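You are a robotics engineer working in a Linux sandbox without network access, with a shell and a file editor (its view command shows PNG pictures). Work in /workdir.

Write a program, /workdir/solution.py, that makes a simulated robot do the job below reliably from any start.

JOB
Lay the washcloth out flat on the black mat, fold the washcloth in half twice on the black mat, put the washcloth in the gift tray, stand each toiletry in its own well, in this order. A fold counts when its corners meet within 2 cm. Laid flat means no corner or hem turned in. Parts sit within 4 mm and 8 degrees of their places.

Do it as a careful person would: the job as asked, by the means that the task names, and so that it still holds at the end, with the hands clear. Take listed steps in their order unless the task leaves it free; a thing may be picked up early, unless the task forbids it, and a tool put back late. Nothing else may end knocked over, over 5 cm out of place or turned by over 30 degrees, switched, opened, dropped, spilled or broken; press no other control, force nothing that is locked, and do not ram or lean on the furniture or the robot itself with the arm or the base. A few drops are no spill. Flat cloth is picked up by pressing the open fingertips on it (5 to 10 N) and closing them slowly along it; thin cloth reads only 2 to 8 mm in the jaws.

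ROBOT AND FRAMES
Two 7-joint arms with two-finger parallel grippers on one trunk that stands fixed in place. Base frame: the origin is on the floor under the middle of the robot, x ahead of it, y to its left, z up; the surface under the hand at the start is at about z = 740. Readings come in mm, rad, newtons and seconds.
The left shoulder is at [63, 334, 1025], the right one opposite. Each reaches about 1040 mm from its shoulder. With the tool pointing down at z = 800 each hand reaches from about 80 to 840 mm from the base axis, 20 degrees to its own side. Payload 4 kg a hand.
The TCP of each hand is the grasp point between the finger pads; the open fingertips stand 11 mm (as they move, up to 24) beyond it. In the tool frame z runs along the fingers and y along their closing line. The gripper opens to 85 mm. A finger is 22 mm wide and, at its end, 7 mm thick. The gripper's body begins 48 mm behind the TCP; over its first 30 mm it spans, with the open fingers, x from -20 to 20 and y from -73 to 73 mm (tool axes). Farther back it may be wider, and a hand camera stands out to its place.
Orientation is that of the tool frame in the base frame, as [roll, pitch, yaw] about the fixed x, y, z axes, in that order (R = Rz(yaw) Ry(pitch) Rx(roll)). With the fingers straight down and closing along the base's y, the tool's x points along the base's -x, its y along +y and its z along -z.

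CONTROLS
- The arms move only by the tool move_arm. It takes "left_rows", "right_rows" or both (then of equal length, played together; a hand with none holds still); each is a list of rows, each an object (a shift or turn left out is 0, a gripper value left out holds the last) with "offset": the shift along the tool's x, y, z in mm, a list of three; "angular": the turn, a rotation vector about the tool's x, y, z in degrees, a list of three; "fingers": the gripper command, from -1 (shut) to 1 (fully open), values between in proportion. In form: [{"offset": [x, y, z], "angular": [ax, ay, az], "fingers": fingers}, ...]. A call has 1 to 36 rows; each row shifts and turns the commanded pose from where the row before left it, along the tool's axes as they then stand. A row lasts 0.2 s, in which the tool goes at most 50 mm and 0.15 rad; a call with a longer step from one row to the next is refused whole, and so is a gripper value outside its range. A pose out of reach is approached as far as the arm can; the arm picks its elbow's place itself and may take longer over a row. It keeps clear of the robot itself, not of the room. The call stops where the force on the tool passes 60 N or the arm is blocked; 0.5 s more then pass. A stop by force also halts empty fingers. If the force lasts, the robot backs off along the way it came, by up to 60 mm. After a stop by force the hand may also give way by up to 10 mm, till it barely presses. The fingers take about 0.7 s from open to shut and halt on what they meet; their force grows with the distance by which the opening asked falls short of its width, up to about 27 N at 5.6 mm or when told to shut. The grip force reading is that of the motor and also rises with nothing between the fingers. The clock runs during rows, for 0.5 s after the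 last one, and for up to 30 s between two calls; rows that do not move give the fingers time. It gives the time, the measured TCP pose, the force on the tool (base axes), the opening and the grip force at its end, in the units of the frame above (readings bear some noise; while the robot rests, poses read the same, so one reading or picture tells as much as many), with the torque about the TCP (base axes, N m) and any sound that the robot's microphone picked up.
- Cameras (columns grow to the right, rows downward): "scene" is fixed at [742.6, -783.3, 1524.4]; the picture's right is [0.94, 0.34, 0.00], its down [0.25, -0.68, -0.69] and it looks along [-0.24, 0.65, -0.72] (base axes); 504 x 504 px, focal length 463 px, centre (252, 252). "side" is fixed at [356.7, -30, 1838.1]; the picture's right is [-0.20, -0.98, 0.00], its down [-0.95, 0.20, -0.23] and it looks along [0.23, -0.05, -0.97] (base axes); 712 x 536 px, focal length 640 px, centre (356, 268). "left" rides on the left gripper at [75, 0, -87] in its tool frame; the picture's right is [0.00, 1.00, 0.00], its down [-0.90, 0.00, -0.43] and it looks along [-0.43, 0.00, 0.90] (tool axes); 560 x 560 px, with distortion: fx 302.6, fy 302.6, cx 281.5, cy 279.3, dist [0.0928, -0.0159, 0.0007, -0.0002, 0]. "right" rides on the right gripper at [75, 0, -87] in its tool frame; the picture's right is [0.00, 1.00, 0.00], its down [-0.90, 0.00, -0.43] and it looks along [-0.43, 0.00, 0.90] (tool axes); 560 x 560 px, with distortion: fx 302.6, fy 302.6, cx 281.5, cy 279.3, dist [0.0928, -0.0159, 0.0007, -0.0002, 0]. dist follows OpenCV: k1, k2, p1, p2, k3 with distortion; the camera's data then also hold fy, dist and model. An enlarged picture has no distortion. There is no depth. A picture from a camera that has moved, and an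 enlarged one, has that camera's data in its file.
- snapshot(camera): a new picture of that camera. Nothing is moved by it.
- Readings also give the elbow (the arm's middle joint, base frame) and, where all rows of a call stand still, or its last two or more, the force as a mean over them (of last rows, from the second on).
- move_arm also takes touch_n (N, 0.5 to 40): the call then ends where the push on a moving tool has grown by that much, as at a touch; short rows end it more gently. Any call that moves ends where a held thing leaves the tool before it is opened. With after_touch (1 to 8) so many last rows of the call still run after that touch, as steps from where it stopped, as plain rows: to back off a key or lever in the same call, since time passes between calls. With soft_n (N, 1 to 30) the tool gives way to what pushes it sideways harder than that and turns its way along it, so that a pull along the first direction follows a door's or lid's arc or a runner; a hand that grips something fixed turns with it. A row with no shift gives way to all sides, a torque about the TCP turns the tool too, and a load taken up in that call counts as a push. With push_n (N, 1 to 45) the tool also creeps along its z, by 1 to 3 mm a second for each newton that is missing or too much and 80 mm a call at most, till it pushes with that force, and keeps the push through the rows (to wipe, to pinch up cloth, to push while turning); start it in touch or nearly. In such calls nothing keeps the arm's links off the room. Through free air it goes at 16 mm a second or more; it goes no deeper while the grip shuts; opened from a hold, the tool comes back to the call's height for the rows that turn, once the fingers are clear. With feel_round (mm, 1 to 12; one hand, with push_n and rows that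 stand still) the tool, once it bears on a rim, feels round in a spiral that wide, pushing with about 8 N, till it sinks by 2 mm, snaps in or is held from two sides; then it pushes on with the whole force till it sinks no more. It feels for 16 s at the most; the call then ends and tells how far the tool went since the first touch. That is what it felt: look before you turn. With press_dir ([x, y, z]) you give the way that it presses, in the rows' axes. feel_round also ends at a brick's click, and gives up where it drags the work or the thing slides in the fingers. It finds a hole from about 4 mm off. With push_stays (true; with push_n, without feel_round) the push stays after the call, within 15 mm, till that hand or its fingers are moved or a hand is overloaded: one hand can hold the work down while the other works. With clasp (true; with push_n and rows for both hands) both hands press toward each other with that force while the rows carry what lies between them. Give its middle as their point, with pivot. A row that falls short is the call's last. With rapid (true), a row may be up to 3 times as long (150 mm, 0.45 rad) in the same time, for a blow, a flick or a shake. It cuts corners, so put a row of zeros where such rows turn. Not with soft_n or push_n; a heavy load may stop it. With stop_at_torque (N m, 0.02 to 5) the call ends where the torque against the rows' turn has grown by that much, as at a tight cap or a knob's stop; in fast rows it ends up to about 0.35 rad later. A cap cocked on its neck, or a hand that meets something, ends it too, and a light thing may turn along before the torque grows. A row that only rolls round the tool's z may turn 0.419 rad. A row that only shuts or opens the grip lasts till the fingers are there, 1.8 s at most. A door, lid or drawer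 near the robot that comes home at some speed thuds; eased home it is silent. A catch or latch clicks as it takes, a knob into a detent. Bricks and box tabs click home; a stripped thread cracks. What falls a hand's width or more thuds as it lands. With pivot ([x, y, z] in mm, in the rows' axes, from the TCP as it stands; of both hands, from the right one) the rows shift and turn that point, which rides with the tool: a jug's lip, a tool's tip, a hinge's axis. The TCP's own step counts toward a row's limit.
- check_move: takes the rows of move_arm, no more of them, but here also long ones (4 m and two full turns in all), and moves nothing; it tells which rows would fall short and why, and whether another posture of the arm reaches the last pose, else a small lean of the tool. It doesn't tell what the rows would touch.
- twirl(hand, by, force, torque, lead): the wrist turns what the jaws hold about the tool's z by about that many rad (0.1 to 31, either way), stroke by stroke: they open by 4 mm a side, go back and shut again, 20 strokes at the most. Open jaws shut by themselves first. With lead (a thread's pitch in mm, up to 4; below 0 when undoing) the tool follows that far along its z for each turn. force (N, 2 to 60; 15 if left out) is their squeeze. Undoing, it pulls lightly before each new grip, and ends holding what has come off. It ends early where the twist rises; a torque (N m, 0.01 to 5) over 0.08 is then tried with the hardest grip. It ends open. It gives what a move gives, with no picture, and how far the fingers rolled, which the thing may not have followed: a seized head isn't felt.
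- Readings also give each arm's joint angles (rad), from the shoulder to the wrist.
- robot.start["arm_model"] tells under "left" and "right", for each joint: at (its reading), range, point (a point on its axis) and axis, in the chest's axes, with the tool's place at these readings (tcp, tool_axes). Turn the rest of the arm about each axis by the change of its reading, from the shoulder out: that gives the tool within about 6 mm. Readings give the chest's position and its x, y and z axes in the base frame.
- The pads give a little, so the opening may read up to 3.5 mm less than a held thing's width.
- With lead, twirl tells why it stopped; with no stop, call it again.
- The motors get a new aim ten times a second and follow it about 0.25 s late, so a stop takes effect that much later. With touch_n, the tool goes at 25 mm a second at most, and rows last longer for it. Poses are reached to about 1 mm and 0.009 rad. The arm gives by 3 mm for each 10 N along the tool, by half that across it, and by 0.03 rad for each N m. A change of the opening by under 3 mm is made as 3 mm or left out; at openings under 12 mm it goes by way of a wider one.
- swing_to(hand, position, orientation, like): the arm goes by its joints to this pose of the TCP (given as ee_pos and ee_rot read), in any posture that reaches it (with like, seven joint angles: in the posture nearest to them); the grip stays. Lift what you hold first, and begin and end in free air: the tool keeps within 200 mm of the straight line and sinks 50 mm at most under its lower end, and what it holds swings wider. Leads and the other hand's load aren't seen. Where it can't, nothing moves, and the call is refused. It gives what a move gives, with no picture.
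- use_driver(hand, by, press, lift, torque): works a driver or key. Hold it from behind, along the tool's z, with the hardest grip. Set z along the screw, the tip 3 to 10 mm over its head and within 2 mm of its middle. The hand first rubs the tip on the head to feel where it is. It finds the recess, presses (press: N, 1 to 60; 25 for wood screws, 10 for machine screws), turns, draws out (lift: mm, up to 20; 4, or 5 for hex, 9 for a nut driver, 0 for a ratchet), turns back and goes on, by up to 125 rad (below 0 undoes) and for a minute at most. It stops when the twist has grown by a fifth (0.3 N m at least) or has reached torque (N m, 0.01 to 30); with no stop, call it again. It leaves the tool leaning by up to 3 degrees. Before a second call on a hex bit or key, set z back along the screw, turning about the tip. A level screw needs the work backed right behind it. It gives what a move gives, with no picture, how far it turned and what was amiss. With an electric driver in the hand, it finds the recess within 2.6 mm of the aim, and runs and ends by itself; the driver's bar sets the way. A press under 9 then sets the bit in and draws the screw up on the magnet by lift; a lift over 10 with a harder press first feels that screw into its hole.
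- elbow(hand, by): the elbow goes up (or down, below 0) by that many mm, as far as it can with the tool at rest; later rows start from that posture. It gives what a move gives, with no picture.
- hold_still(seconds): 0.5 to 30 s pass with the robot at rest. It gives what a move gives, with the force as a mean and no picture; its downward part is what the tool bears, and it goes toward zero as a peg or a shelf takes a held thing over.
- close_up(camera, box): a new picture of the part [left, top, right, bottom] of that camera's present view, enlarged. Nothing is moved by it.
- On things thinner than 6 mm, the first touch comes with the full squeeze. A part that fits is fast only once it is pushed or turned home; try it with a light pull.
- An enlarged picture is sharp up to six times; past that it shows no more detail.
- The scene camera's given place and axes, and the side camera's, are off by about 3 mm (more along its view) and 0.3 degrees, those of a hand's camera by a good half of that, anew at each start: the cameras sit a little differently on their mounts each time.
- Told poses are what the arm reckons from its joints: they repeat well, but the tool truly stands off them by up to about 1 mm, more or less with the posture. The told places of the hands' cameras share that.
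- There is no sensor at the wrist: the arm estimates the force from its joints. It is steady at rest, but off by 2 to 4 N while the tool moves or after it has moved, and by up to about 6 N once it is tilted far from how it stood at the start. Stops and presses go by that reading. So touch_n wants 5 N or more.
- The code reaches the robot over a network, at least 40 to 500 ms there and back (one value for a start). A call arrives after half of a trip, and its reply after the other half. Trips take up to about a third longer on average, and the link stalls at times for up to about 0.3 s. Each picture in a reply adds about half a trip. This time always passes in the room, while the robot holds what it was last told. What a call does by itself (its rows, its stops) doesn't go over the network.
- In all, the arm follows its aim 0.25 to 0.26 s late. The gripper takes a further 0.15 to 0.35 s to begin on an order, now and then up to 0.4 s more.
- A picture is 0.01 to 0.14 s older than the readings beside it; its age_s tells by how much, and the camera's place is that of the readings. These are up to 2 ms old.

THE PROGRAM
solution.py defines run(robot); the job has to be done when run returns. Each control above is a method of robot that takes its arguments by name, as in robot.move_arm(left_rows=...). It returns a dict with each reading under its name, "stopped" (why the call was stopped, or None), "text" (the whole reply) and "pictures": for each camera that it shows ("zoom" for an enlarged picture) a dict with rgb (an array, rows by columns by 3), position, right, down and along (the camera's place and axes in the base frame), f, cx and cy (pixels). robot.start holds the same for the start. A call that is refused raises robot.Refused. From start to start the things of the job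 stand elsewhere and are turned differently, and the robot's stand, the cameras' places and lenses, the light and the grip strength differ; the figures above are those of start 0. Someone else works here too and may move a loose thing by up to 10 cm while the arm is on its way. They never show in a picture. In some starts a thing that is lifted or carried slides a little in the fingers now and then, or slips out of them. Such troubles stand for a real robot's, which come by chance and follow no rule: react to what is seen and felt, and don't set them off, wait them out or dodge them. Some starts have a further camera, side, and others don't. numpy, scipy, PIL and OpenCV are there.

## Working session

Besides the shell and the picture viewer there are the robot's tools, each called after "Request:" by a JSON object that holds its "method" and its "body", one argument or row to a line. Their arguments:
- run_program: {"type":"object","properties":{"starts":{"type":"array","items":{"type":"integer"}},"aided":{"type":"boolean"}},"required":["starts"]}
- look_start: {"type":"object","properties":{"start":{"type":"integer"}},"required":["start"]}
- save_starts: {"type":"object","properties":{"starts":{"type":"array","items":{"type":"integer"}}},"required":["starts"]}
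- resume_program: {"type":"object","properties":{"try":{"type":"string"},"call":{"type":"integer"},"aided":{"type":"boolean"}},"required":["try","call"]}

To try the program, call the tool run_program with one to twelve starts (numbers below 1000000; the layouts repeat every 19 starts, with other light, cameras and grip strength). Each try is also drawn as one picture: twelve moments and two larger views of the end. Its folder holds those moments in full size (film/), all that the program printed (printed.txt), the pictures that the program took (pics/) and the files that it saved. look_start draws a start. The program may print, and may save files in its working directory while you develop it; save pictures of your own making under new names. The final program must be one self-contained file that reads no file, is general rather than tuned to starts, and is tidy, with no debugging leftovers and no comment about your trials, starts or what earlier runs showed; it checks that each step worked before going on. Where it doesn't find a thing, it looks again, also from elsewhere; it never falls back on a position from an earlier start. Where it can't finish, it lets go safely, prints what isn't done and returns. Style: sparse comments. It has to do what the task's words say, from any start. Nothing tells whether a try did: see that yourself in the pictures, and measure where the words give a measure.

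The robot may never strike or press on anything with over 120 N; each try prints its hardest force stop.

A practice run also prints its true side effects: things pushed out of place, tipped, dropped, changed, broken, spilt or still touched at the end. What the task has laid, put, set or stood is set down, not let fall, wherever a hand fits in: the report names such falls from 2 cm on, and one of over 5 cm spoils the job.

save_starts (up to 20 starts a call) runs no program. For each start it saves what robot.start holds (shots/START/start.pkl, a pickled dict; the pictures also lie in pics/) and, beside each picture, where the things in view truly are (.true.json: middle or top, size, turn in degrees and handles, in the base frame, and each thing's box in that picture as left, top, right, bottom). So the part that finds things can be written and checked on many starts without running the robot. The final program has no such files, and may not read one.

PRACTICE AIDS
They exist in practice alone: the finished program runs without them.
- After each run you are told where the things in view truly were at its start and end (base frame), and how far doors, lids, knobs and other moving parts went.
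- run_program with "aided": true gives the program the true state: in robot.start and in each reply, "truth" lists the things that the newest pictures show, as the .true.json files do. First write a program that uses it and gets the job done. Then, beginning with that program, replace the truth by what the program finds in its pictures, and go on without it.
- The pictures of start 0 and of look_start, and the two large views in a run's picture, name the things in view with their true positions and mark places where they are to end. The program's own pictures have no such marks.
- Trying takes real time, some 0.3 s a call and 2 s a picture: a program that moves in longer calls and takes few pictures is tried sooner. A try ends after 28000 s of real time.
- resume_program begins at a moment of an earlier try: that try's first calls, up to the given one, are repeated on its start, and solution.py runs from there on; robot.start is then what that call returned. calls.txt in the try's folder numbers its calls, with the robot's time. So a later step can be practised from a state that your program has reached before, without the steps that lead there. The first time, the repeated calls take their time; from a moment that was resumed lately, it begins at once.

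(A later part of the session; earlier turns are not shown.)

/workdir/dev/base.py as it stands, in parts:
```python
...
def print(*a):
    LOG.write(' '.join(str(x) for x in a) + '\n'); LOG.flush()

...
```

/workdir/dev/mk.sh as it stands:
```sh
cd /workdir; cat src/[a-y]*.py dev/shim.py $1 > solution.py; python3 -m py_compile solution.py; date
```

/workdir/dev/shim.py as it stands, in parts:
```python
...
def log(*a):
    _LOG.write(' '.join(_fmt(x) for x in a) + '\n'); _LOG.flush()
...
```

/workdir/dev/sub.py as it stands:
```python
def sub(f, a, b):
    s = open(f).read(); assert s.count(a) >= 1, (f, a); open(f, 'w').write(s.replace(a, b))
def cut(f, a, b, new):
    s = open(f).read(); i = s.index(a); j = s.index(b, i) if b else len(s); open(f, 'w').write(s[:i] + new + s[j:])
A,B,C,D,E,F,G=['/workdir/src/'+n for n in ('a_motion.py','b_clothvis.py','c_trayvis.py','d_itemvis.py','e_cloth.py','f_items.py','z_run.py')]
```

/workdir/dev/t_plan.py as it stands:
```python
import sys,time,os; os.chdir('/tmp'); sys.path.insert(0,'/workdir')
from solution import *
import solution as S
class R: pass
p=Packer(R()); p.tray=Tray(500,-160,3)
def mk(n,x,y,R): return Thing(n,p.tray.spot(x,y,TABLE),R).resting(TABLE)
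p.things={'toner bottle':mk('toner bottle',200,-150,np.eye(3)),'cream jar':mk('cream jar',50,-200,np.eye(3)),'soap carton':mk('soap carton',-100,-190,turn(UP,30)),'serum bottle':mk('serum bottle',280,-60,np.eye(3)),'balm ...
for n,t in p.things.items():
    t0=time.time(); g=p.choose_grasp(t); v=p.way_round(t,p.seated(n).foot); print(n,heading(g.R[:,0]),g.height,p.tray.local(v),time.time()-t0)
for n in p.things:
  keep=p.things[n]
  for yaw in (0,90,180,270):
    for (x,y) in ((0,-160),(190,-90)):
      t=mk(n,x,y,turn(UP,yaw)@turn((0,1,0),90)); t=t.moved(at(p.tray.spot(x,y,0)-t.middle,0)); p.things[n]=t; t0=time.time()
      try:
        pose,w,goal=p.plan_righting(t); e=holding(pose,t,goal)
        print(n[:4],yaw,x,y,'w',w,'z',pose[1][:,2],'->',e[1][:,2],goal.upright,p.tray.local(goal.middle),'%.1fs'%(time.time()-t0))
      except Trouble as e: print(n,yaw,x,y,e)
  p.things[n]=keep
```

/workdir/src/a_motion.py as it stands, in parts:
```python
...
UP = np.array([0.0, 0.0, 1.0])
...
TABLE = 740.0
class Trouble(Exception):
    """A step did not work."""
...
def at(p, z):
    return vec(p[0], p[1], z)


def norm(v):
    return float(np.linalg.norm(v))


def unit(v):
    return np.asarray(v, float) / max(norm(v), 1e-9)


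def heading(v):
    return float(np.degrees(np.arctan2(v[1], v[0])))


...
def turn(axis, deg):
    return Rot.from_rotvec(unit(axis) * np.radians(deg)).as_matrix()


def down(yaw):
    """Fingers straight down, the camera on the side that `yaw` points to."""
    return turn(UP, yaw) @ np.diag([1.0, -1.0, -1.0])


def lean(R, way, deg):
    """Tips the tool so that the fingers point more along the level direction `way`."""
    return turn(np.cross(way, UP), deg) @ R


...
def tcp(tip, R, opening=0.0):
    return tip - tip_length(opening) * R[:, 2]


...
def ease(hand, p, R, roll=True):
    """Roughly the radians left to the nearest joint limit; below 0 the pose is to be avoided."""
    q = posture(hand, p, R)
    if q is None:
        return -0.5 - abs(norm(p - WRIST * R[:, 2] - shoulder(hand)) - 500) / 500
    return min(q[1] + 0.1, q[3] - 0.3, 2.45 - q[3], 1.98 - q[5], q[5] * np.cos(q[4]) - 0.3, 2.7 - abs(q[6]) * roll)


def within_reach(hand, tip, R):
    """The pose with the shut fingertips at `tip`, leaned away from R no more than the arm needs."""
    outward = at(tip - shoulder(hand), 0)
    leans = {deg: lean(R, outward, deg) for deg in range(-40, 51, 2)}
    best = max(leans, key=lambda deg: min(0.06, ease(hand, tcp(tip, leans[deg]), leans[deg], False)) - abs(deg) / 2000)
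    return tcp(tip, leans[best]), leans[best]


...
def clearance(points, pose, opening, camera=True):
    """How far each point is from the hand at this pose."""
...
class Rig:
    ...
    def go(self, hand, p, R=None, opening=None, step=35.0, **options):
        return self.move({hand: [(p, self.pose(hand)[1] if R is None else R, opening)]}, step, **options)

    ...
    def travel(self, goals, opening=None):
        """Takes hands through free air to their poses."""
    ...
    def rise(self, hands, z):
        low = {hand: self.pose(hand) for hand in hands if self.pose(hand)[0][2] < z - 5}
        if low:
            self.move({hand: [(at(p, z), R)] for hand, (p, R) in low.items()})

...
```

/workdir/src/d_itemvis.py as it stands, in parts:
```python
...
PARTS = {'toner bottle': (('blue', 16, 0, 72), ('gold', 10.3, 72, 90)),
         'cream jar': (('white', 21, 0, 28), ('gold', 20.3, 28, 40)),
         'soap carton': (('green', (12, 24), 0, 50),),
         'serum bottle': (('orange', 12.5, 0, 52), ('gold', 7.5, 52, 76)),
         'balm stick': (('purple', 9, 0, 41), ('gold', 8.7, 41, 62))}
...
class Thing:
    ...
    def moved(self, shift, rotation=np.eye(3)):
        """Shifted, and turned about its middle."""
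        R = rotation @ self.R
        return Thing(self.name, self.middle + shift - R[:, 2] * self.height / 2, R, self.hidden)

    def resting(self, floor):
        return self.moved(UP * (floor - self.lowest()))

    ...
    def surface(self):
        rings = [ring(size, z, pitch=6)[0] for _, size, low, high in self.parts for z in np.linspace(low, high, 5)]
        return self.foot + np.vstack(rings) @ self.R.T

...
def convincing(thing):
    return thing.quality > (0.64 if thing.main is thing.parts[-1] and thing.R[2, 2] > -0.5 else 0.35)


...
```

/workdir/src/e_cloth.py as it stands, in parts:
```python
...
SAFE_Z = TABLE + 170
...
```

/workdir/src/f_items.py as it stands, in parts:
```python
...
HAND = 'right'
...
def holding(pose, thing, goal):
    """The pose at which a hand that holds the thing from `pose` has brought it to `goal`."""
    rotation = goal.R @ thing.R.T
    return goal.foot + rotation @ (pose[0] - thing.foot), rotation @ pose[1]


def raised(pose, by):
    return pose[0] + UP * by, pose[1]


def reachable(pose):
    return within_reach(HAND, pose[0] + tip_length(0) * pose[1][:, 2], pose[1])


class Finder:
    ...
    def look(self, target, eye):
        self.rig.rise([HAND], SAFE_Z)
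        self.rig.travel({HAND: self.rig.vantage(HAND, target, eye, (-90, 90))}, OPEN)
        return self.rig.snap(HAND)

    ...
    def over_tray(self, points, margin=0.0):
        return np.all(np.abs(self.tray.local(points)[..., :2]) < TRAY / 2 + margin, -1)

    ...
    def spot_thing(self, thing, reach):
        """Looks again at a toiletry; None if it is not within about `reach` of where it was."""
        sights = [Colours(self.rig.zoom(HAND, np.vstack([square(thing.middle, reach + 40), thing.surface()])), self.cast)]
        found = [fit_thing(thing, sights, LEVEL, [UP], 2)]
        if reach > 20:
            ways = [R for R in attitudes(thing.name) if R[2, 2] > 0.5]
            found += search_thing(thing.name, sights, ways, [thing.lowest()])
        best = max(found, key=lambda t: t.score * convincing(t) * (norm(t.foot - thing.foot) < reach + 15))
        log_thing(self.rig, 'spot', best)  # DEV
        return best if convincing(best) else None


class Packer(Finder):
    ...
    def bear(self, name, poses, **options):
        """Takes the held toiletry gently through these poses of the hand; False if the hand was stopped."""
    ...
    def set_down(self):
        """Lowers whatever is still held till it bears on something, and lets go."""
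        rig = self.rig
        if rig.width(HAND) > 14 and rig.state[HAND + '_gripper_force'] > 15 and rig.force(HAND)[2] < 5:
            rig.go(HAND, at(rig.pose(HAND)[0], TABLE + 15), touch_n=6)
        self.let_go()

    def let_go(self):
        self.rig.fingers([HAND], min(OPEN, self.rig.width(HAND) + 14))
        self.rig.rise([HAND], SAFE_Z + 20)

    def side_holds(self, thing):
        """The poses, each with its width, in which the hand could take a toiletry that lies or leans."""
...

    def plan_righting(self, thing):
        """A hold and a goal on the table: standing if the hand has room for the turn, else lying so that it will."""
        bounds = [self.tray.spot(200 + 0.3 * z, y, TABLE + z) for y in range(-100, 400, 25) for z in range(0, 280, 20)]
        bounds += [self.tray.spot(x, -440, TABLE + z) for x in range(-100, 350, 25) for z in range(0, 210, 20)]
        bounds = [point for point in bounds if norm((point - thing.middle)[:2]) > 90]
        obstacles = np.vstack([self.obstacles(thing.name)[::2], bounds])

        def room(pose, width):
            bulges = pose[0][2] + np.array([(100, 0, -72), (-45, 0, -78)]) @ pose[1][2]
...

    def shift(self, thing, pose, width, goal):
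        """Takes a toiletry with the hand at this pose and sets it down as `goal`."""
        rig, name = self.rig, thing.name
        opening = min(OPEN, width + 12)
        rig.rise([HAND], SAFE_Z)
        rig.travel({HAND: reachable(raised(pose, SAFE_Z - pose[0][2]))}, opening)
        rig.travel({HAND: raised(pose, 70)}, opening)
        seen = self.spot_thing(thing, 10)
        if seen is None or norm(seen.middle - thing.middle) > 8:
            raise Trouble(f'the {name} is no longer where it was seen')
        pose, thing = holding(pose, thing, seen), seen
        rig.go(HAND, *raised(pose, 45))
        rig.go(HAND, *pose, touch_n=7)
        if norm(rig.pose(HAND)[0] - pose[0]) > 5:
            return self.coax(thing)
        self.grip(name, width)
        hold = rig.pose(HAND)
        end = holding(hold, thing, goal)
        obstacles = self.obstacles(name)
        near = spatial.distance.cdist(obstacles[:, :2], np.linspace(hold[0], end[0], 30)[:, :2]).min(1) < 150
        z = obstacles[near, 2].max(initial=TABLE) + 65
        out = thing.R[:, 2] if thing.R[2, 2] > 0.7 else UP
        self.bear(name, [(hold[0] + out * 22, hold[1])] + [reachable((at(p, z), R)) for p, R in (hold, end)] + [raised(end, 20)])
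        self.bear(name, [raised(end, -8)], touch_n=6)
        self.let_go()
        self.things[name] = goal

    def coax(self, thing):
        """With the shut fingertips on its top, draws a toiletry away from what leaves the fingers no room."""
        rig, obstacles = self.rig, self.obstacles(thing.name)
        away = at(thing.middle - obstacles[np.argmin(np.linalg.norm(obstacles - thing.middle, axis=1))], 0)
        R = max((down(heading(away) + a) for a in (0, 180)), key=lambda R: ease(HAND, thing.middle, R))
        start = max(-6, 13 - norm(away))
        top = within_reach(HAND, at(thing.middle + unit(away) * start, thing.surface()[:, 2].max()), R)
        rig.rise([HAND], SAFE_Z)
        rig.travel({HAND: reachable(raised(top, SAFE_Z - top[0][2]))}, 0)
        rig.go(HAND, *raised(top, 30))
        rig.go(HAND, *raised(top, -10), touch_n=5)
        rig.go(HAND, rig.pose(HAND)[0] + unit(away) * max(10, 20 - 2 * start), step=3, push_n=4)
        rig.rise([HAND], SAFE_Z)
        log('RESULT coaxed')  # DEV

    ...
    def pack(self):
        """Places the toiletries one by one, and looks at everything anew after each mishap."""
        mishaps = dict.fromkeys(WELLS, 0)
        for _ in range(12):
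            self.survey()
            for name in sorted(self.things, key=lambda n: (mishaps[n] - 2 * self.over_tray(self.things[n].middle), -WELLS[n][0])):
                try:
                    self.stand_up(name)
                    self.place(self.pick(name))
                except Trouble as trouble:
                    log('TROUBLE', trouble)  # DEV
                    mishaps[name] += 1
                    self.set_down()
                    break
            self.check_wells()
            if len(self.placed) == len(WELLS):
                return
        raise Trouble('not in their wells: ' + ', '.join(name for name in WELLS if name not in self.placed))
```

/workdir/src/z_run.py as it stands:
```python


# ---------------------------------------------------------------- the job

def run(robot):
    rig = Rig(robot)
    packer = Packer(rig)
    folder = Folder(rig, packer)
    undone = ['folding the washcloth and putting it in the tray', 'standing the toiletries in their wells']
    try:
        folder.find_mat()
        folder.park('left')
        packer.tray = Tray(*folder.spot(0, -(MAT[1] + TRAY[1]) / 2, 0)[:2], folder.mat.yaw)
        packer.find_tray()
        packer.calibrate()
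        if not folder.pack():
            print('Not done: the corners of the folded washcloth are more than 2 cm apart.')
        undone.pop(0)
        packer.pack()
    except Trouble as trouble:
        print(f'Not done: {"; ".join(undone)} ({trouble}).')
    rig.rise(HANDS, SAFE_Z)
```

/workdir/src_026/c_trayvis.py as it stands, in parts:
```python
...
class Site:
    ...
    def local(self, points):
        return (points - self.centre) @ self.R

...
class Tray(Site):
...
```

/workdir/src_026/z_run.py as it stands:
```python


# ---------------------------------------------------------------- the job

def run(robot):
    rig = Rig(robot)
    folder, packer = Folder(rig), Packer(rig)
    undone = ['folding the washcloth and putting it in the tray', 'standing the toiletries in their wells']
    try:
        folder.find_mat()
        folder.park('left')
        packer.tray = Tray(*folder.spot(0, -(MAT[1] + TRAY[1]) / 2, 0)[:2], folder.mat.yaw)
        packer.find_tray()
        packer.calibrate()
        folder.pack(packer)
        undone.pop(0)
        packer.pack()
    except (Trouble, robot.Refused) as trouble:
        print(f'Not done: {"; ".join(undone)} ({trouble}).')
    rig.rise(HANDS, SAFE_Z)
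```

```bash
cd /workdir/dev; python3 - <<'E'
from sub import *
cut(F,"    def plan_righting","    def shift",'''    def surroundings(self, thing):
        """The obstacles, with walls for the things that stand behind and beside the work."""
        back = max(200, self.tray.local(thing.middle)[0] + 25)
        walls = [self.tray.spot(back + 0.3 * z, y, TABLE + z) for y in range(-125, 400, 25) for z in range(0, 280, 20)]
        walls += [self.tray.spot(x, -440, TABLE + z) for x in range(-100, 350, 25) for z in range(0, 210, 20)]
        return np.vstack([self.obstacles(thing.name)[::2], walls])

    def plan_righting(self, thing):
        """A hold and a goal on the table: standing if the hand has room for the turn, else lying so that it will."""
        obstacles = self.surroundings(thing)

        def room(pose, width):
            bulges = pose[0][2] + np.array([(100, 0, -72), (-45, 0, -78)]) @ pose[1][2]
            free = min(15, 150 * ease(HAND, *pose), 150 * ease(HAND, *raised(pose, 70)), bulges.min() - TABLE - 8)
            return min(free, clearance(obstacles, pose, width + 12).min() - 1) if free > 0 else free - 1

        def room_to_stand(lying):
            way, width = -lying.R[:, 2], lying.size[1]
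            tools = [lean(down(heading(way) + a), way, tilt) for a in (0, 180) for tilt in (35, 45, 55)]
            return max(room((tcp(lying.middle, R, width), R), width) for R in tools)

        spots = [self.tray.spot(x, y, TABLE) for x in range(-90, 191, 70) for y in (-175, -225)] + [at(thing.middle, TABLE)]
        spots = [spot for spot in spots if not self.over_tray(spot) and np.linalg.norm((obstacles - spot)[:, :2], axis=1).min() > 60]
        holds = sorted(((room(*hold), *hold) for hold in self.side_holds(thing)), key=lambda h: 6 * h[1][1][2, 2] - h[0])
        plans = []
        for k, (free, pose, width) in enumerate(holds):
            line = pose[1][:, 1]
            endwise = abs(line @ thing.R[:, 2]) > 0.5
            top = -pose[1][:, 2] if endwise else thing.R[:, 2]
            pitches = [0] * (k < 4) if endwise else [0] * bool(free > 0) + [90, -90] * bool(k < 4 or free > 0 > top[2] + 0.7)
            for pitch, yaw in itertools.product(pitches, range(0, 360, 30)):
                rotation = turn(UP, yaw) @ turn((0, 1, 0), pitch) @ np.array([np.cross(line, top), line, top])
                if (rotation @ pose[1])[2, 2] > -0.55:
                    continue
                for spot in spots:
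                    goal = thing.moved(spot - thing.middle, rotation).resting(TABLE)
                    after = room(holding(pose, thing, goal), width)
                    promise = 40 if goal.upright or after < 2 else room_to_stand(goal)
                    if min(after, promise) >= 2:
                        plans.append((free + after + promise - norm(spot - thing.middle) / 25, pose, width, goal))
        if not plans:
            raise Trouble(f'there is no room to stand the {thing.name} up')
        log('RESULT plan', len(plans), holds[0][0], max(p[0] for p in plans))  # DEV
        return max(plans, key=lambda plan: plan[0])[1:]

''')
sub(F,"""        rig.go(HAND, *pose, touch_n=7)
        if norm(rig.pose(HAND)[0] - pose[0]) > 5:""","""        rig.go(HAND, *pose, touch_n=7)
        if norm(rig.pose(HAND)[0] - pose[0]) > 7:""")
sub(F,"""        self.bear(name, [raised(end, -8)], touch_n=6)
        self.let_go()
""","""        self.set_down()
""")
sub(F,"rig, obstacles = self.rig, self.obstacles(thing.name)","rig, obstacles = self.rig, self.surroundings(thing)")
cut(F,"        R = max((down(heading(away) + a)","        rig.rise([HAND], SAFE_Z)\n        rig.travel({HAND: reachable(raised(top","""        start = max(-6, 13 - norm(away))
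        tip = at(thing.middle + unit(away) * start, thing.surface()[:, 2].max())
        top = max((within_reach(HAND, tip, down(heading(away) + a)) for a in (0, 180)),
                  key=lambda pose: min(100 * ease(HAND, *pose), clearance(obstacles, pose, 0).min()))
""")
sub(F,"""        return best if convincing(best) else None""","""        return best if convincing(best) or reach < 20 and best.score > 0.33 else None""")
s=open('t_plan.py').read()
s=s[:s.index('for n,t in p.things.items()')]+'''
import collections
rng=np.random.default_rng(0)
for tx,ty in ((376,-190),(426,-90),(476,-40),(526,-240),(576,-140),(626,-290)):
  p.tray=Tray(tx,ty,0); o=[]; T=0
  for k in range(20):
    n=list(PARTS)[k%5]; p.placed=set(PARTS)-{n}
    while 1:
        x,y=rng.uniform(-130,290),rng.uniform(-270,0)
        if not (abs(x)<185 and y>-155): break
    t=mk(n,x,y,turn(UP,rng.uniform(0,360))@turn((0,1,0),90)); t=t.moved(at(p.tray.spot(x,y,0)-t.middle,0))
    for j in range(1,6):
      p.things={n:t}; t0=time.time()
      try: pose,w,t=p.plan_righting(t)
      except Trouble: j='X%d%s'%(j,n[:2]); break
      T=max(T,time.time()-t0)
      if t.upright: break
    o.append(j)
  print(tx,ty,*o,'%.1fs'%T)
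'''
open('t_plan.py','w').write(s)
E
sh mk.sh src/z_run.py; python3 t_plan.py
```

```text
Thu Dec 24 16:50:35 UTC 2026
376 -190 2 2 1 2 5 2 2 2 2 5 1 2 2 5 5 2 2 2 3 1 0.5s
426 -90 3 4 2 2 2 2 4 2 2 1 2 1 2 2 2 2 1 2 2 5 0.6s
476 -40 2 2 1 2 3 2 1 2 1 2 1 2 1 3 1 2 2 2 2 1 0.8s
526 -240 2 1 2 2 3 2 2 1 2 1 1 1 2 2 1 2 1 2 1 1 0.7s
576 -140 2 1 2 1 2 2 2 2 2 2 2 2 2 2 2 1 2 2 1 1 0.7s
626 -290 2 2 5 2 2 2 2 2 2 3 2 2 2 2 1 2 2 5 2 2 0.6s
```

```bash
cd /workdir; ls; ls src dev; wc -l src/*.py dev/shim.py; cat dev/mk.sh; ls runs | tail -20
```

```text
__pycache__
d.pkl
dev
log.txt
pics
runs
shots
solution.py
src
src_026
start0
dev:
_e.py
base.py
c.sh
d0.pkl
d12.pkl
d17.pkl
d4.pkl
d8.pkl
d9.pkl
e1.py
e10.py
e11.py
e12.py
e13.py
e14.py
e15.py
e16.py
e2.py
e27.py
e3.py
e4.py
e5.py
e6.py
e7.py
e8.py
e9.py
ev.py
inhand.py
ins.pkl
ins.py
jx.npy
k.py
lib.py
m_left.png
m_right.png
m_scene.png
m_side.png
mk.sh
mont.py
ov.py
ov2.py
r.sh
s.sh
s2.sh
s3.sh
shim.py
sub.py
t1.py
t_cal.py
t_cloth.py
t_col.py
t_col2.py
t_cov.py
t_ins.py
t_ins2.py
t_item.py
t_jx.py
t_lab.py
t_plan.py
t_shape.py
t_surv.py
t_surv2.py
t_surv3.py
t_top.py
t_top2.py
t_tr.py
t_tray0.py
tile.py
v.png
var.sh
x_common.py

src:
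a_motion.py
b_clothvis.py
c_trayvis.py
d_itemvis.py
e_cloth.py
f_items.py
z_run.py
   400 src/a_motion.py
   258 src/b_clothvis.py
   139 src/c_trayvis.py
   213 src/d_itemvis.py
   525 src/e_cloth.py
   441 src/f_items.py
    22 src/z_run.py
   112 dev/shim.py
  2110 total
cd /workdir; cat src/[a-y]*.py dev/shim.py $1 > solution.py; python3 -m py_compile solution.py; date
026_start26
026_start27
026_start28
026_start29
027_start0
027_start10
027_start12
027_start14
027_start5
027_start6
027_start7
027_start9
028_start1
028_start13
028_start15
028_start16
028_start2
028_start3
028_start4
028_start8
```

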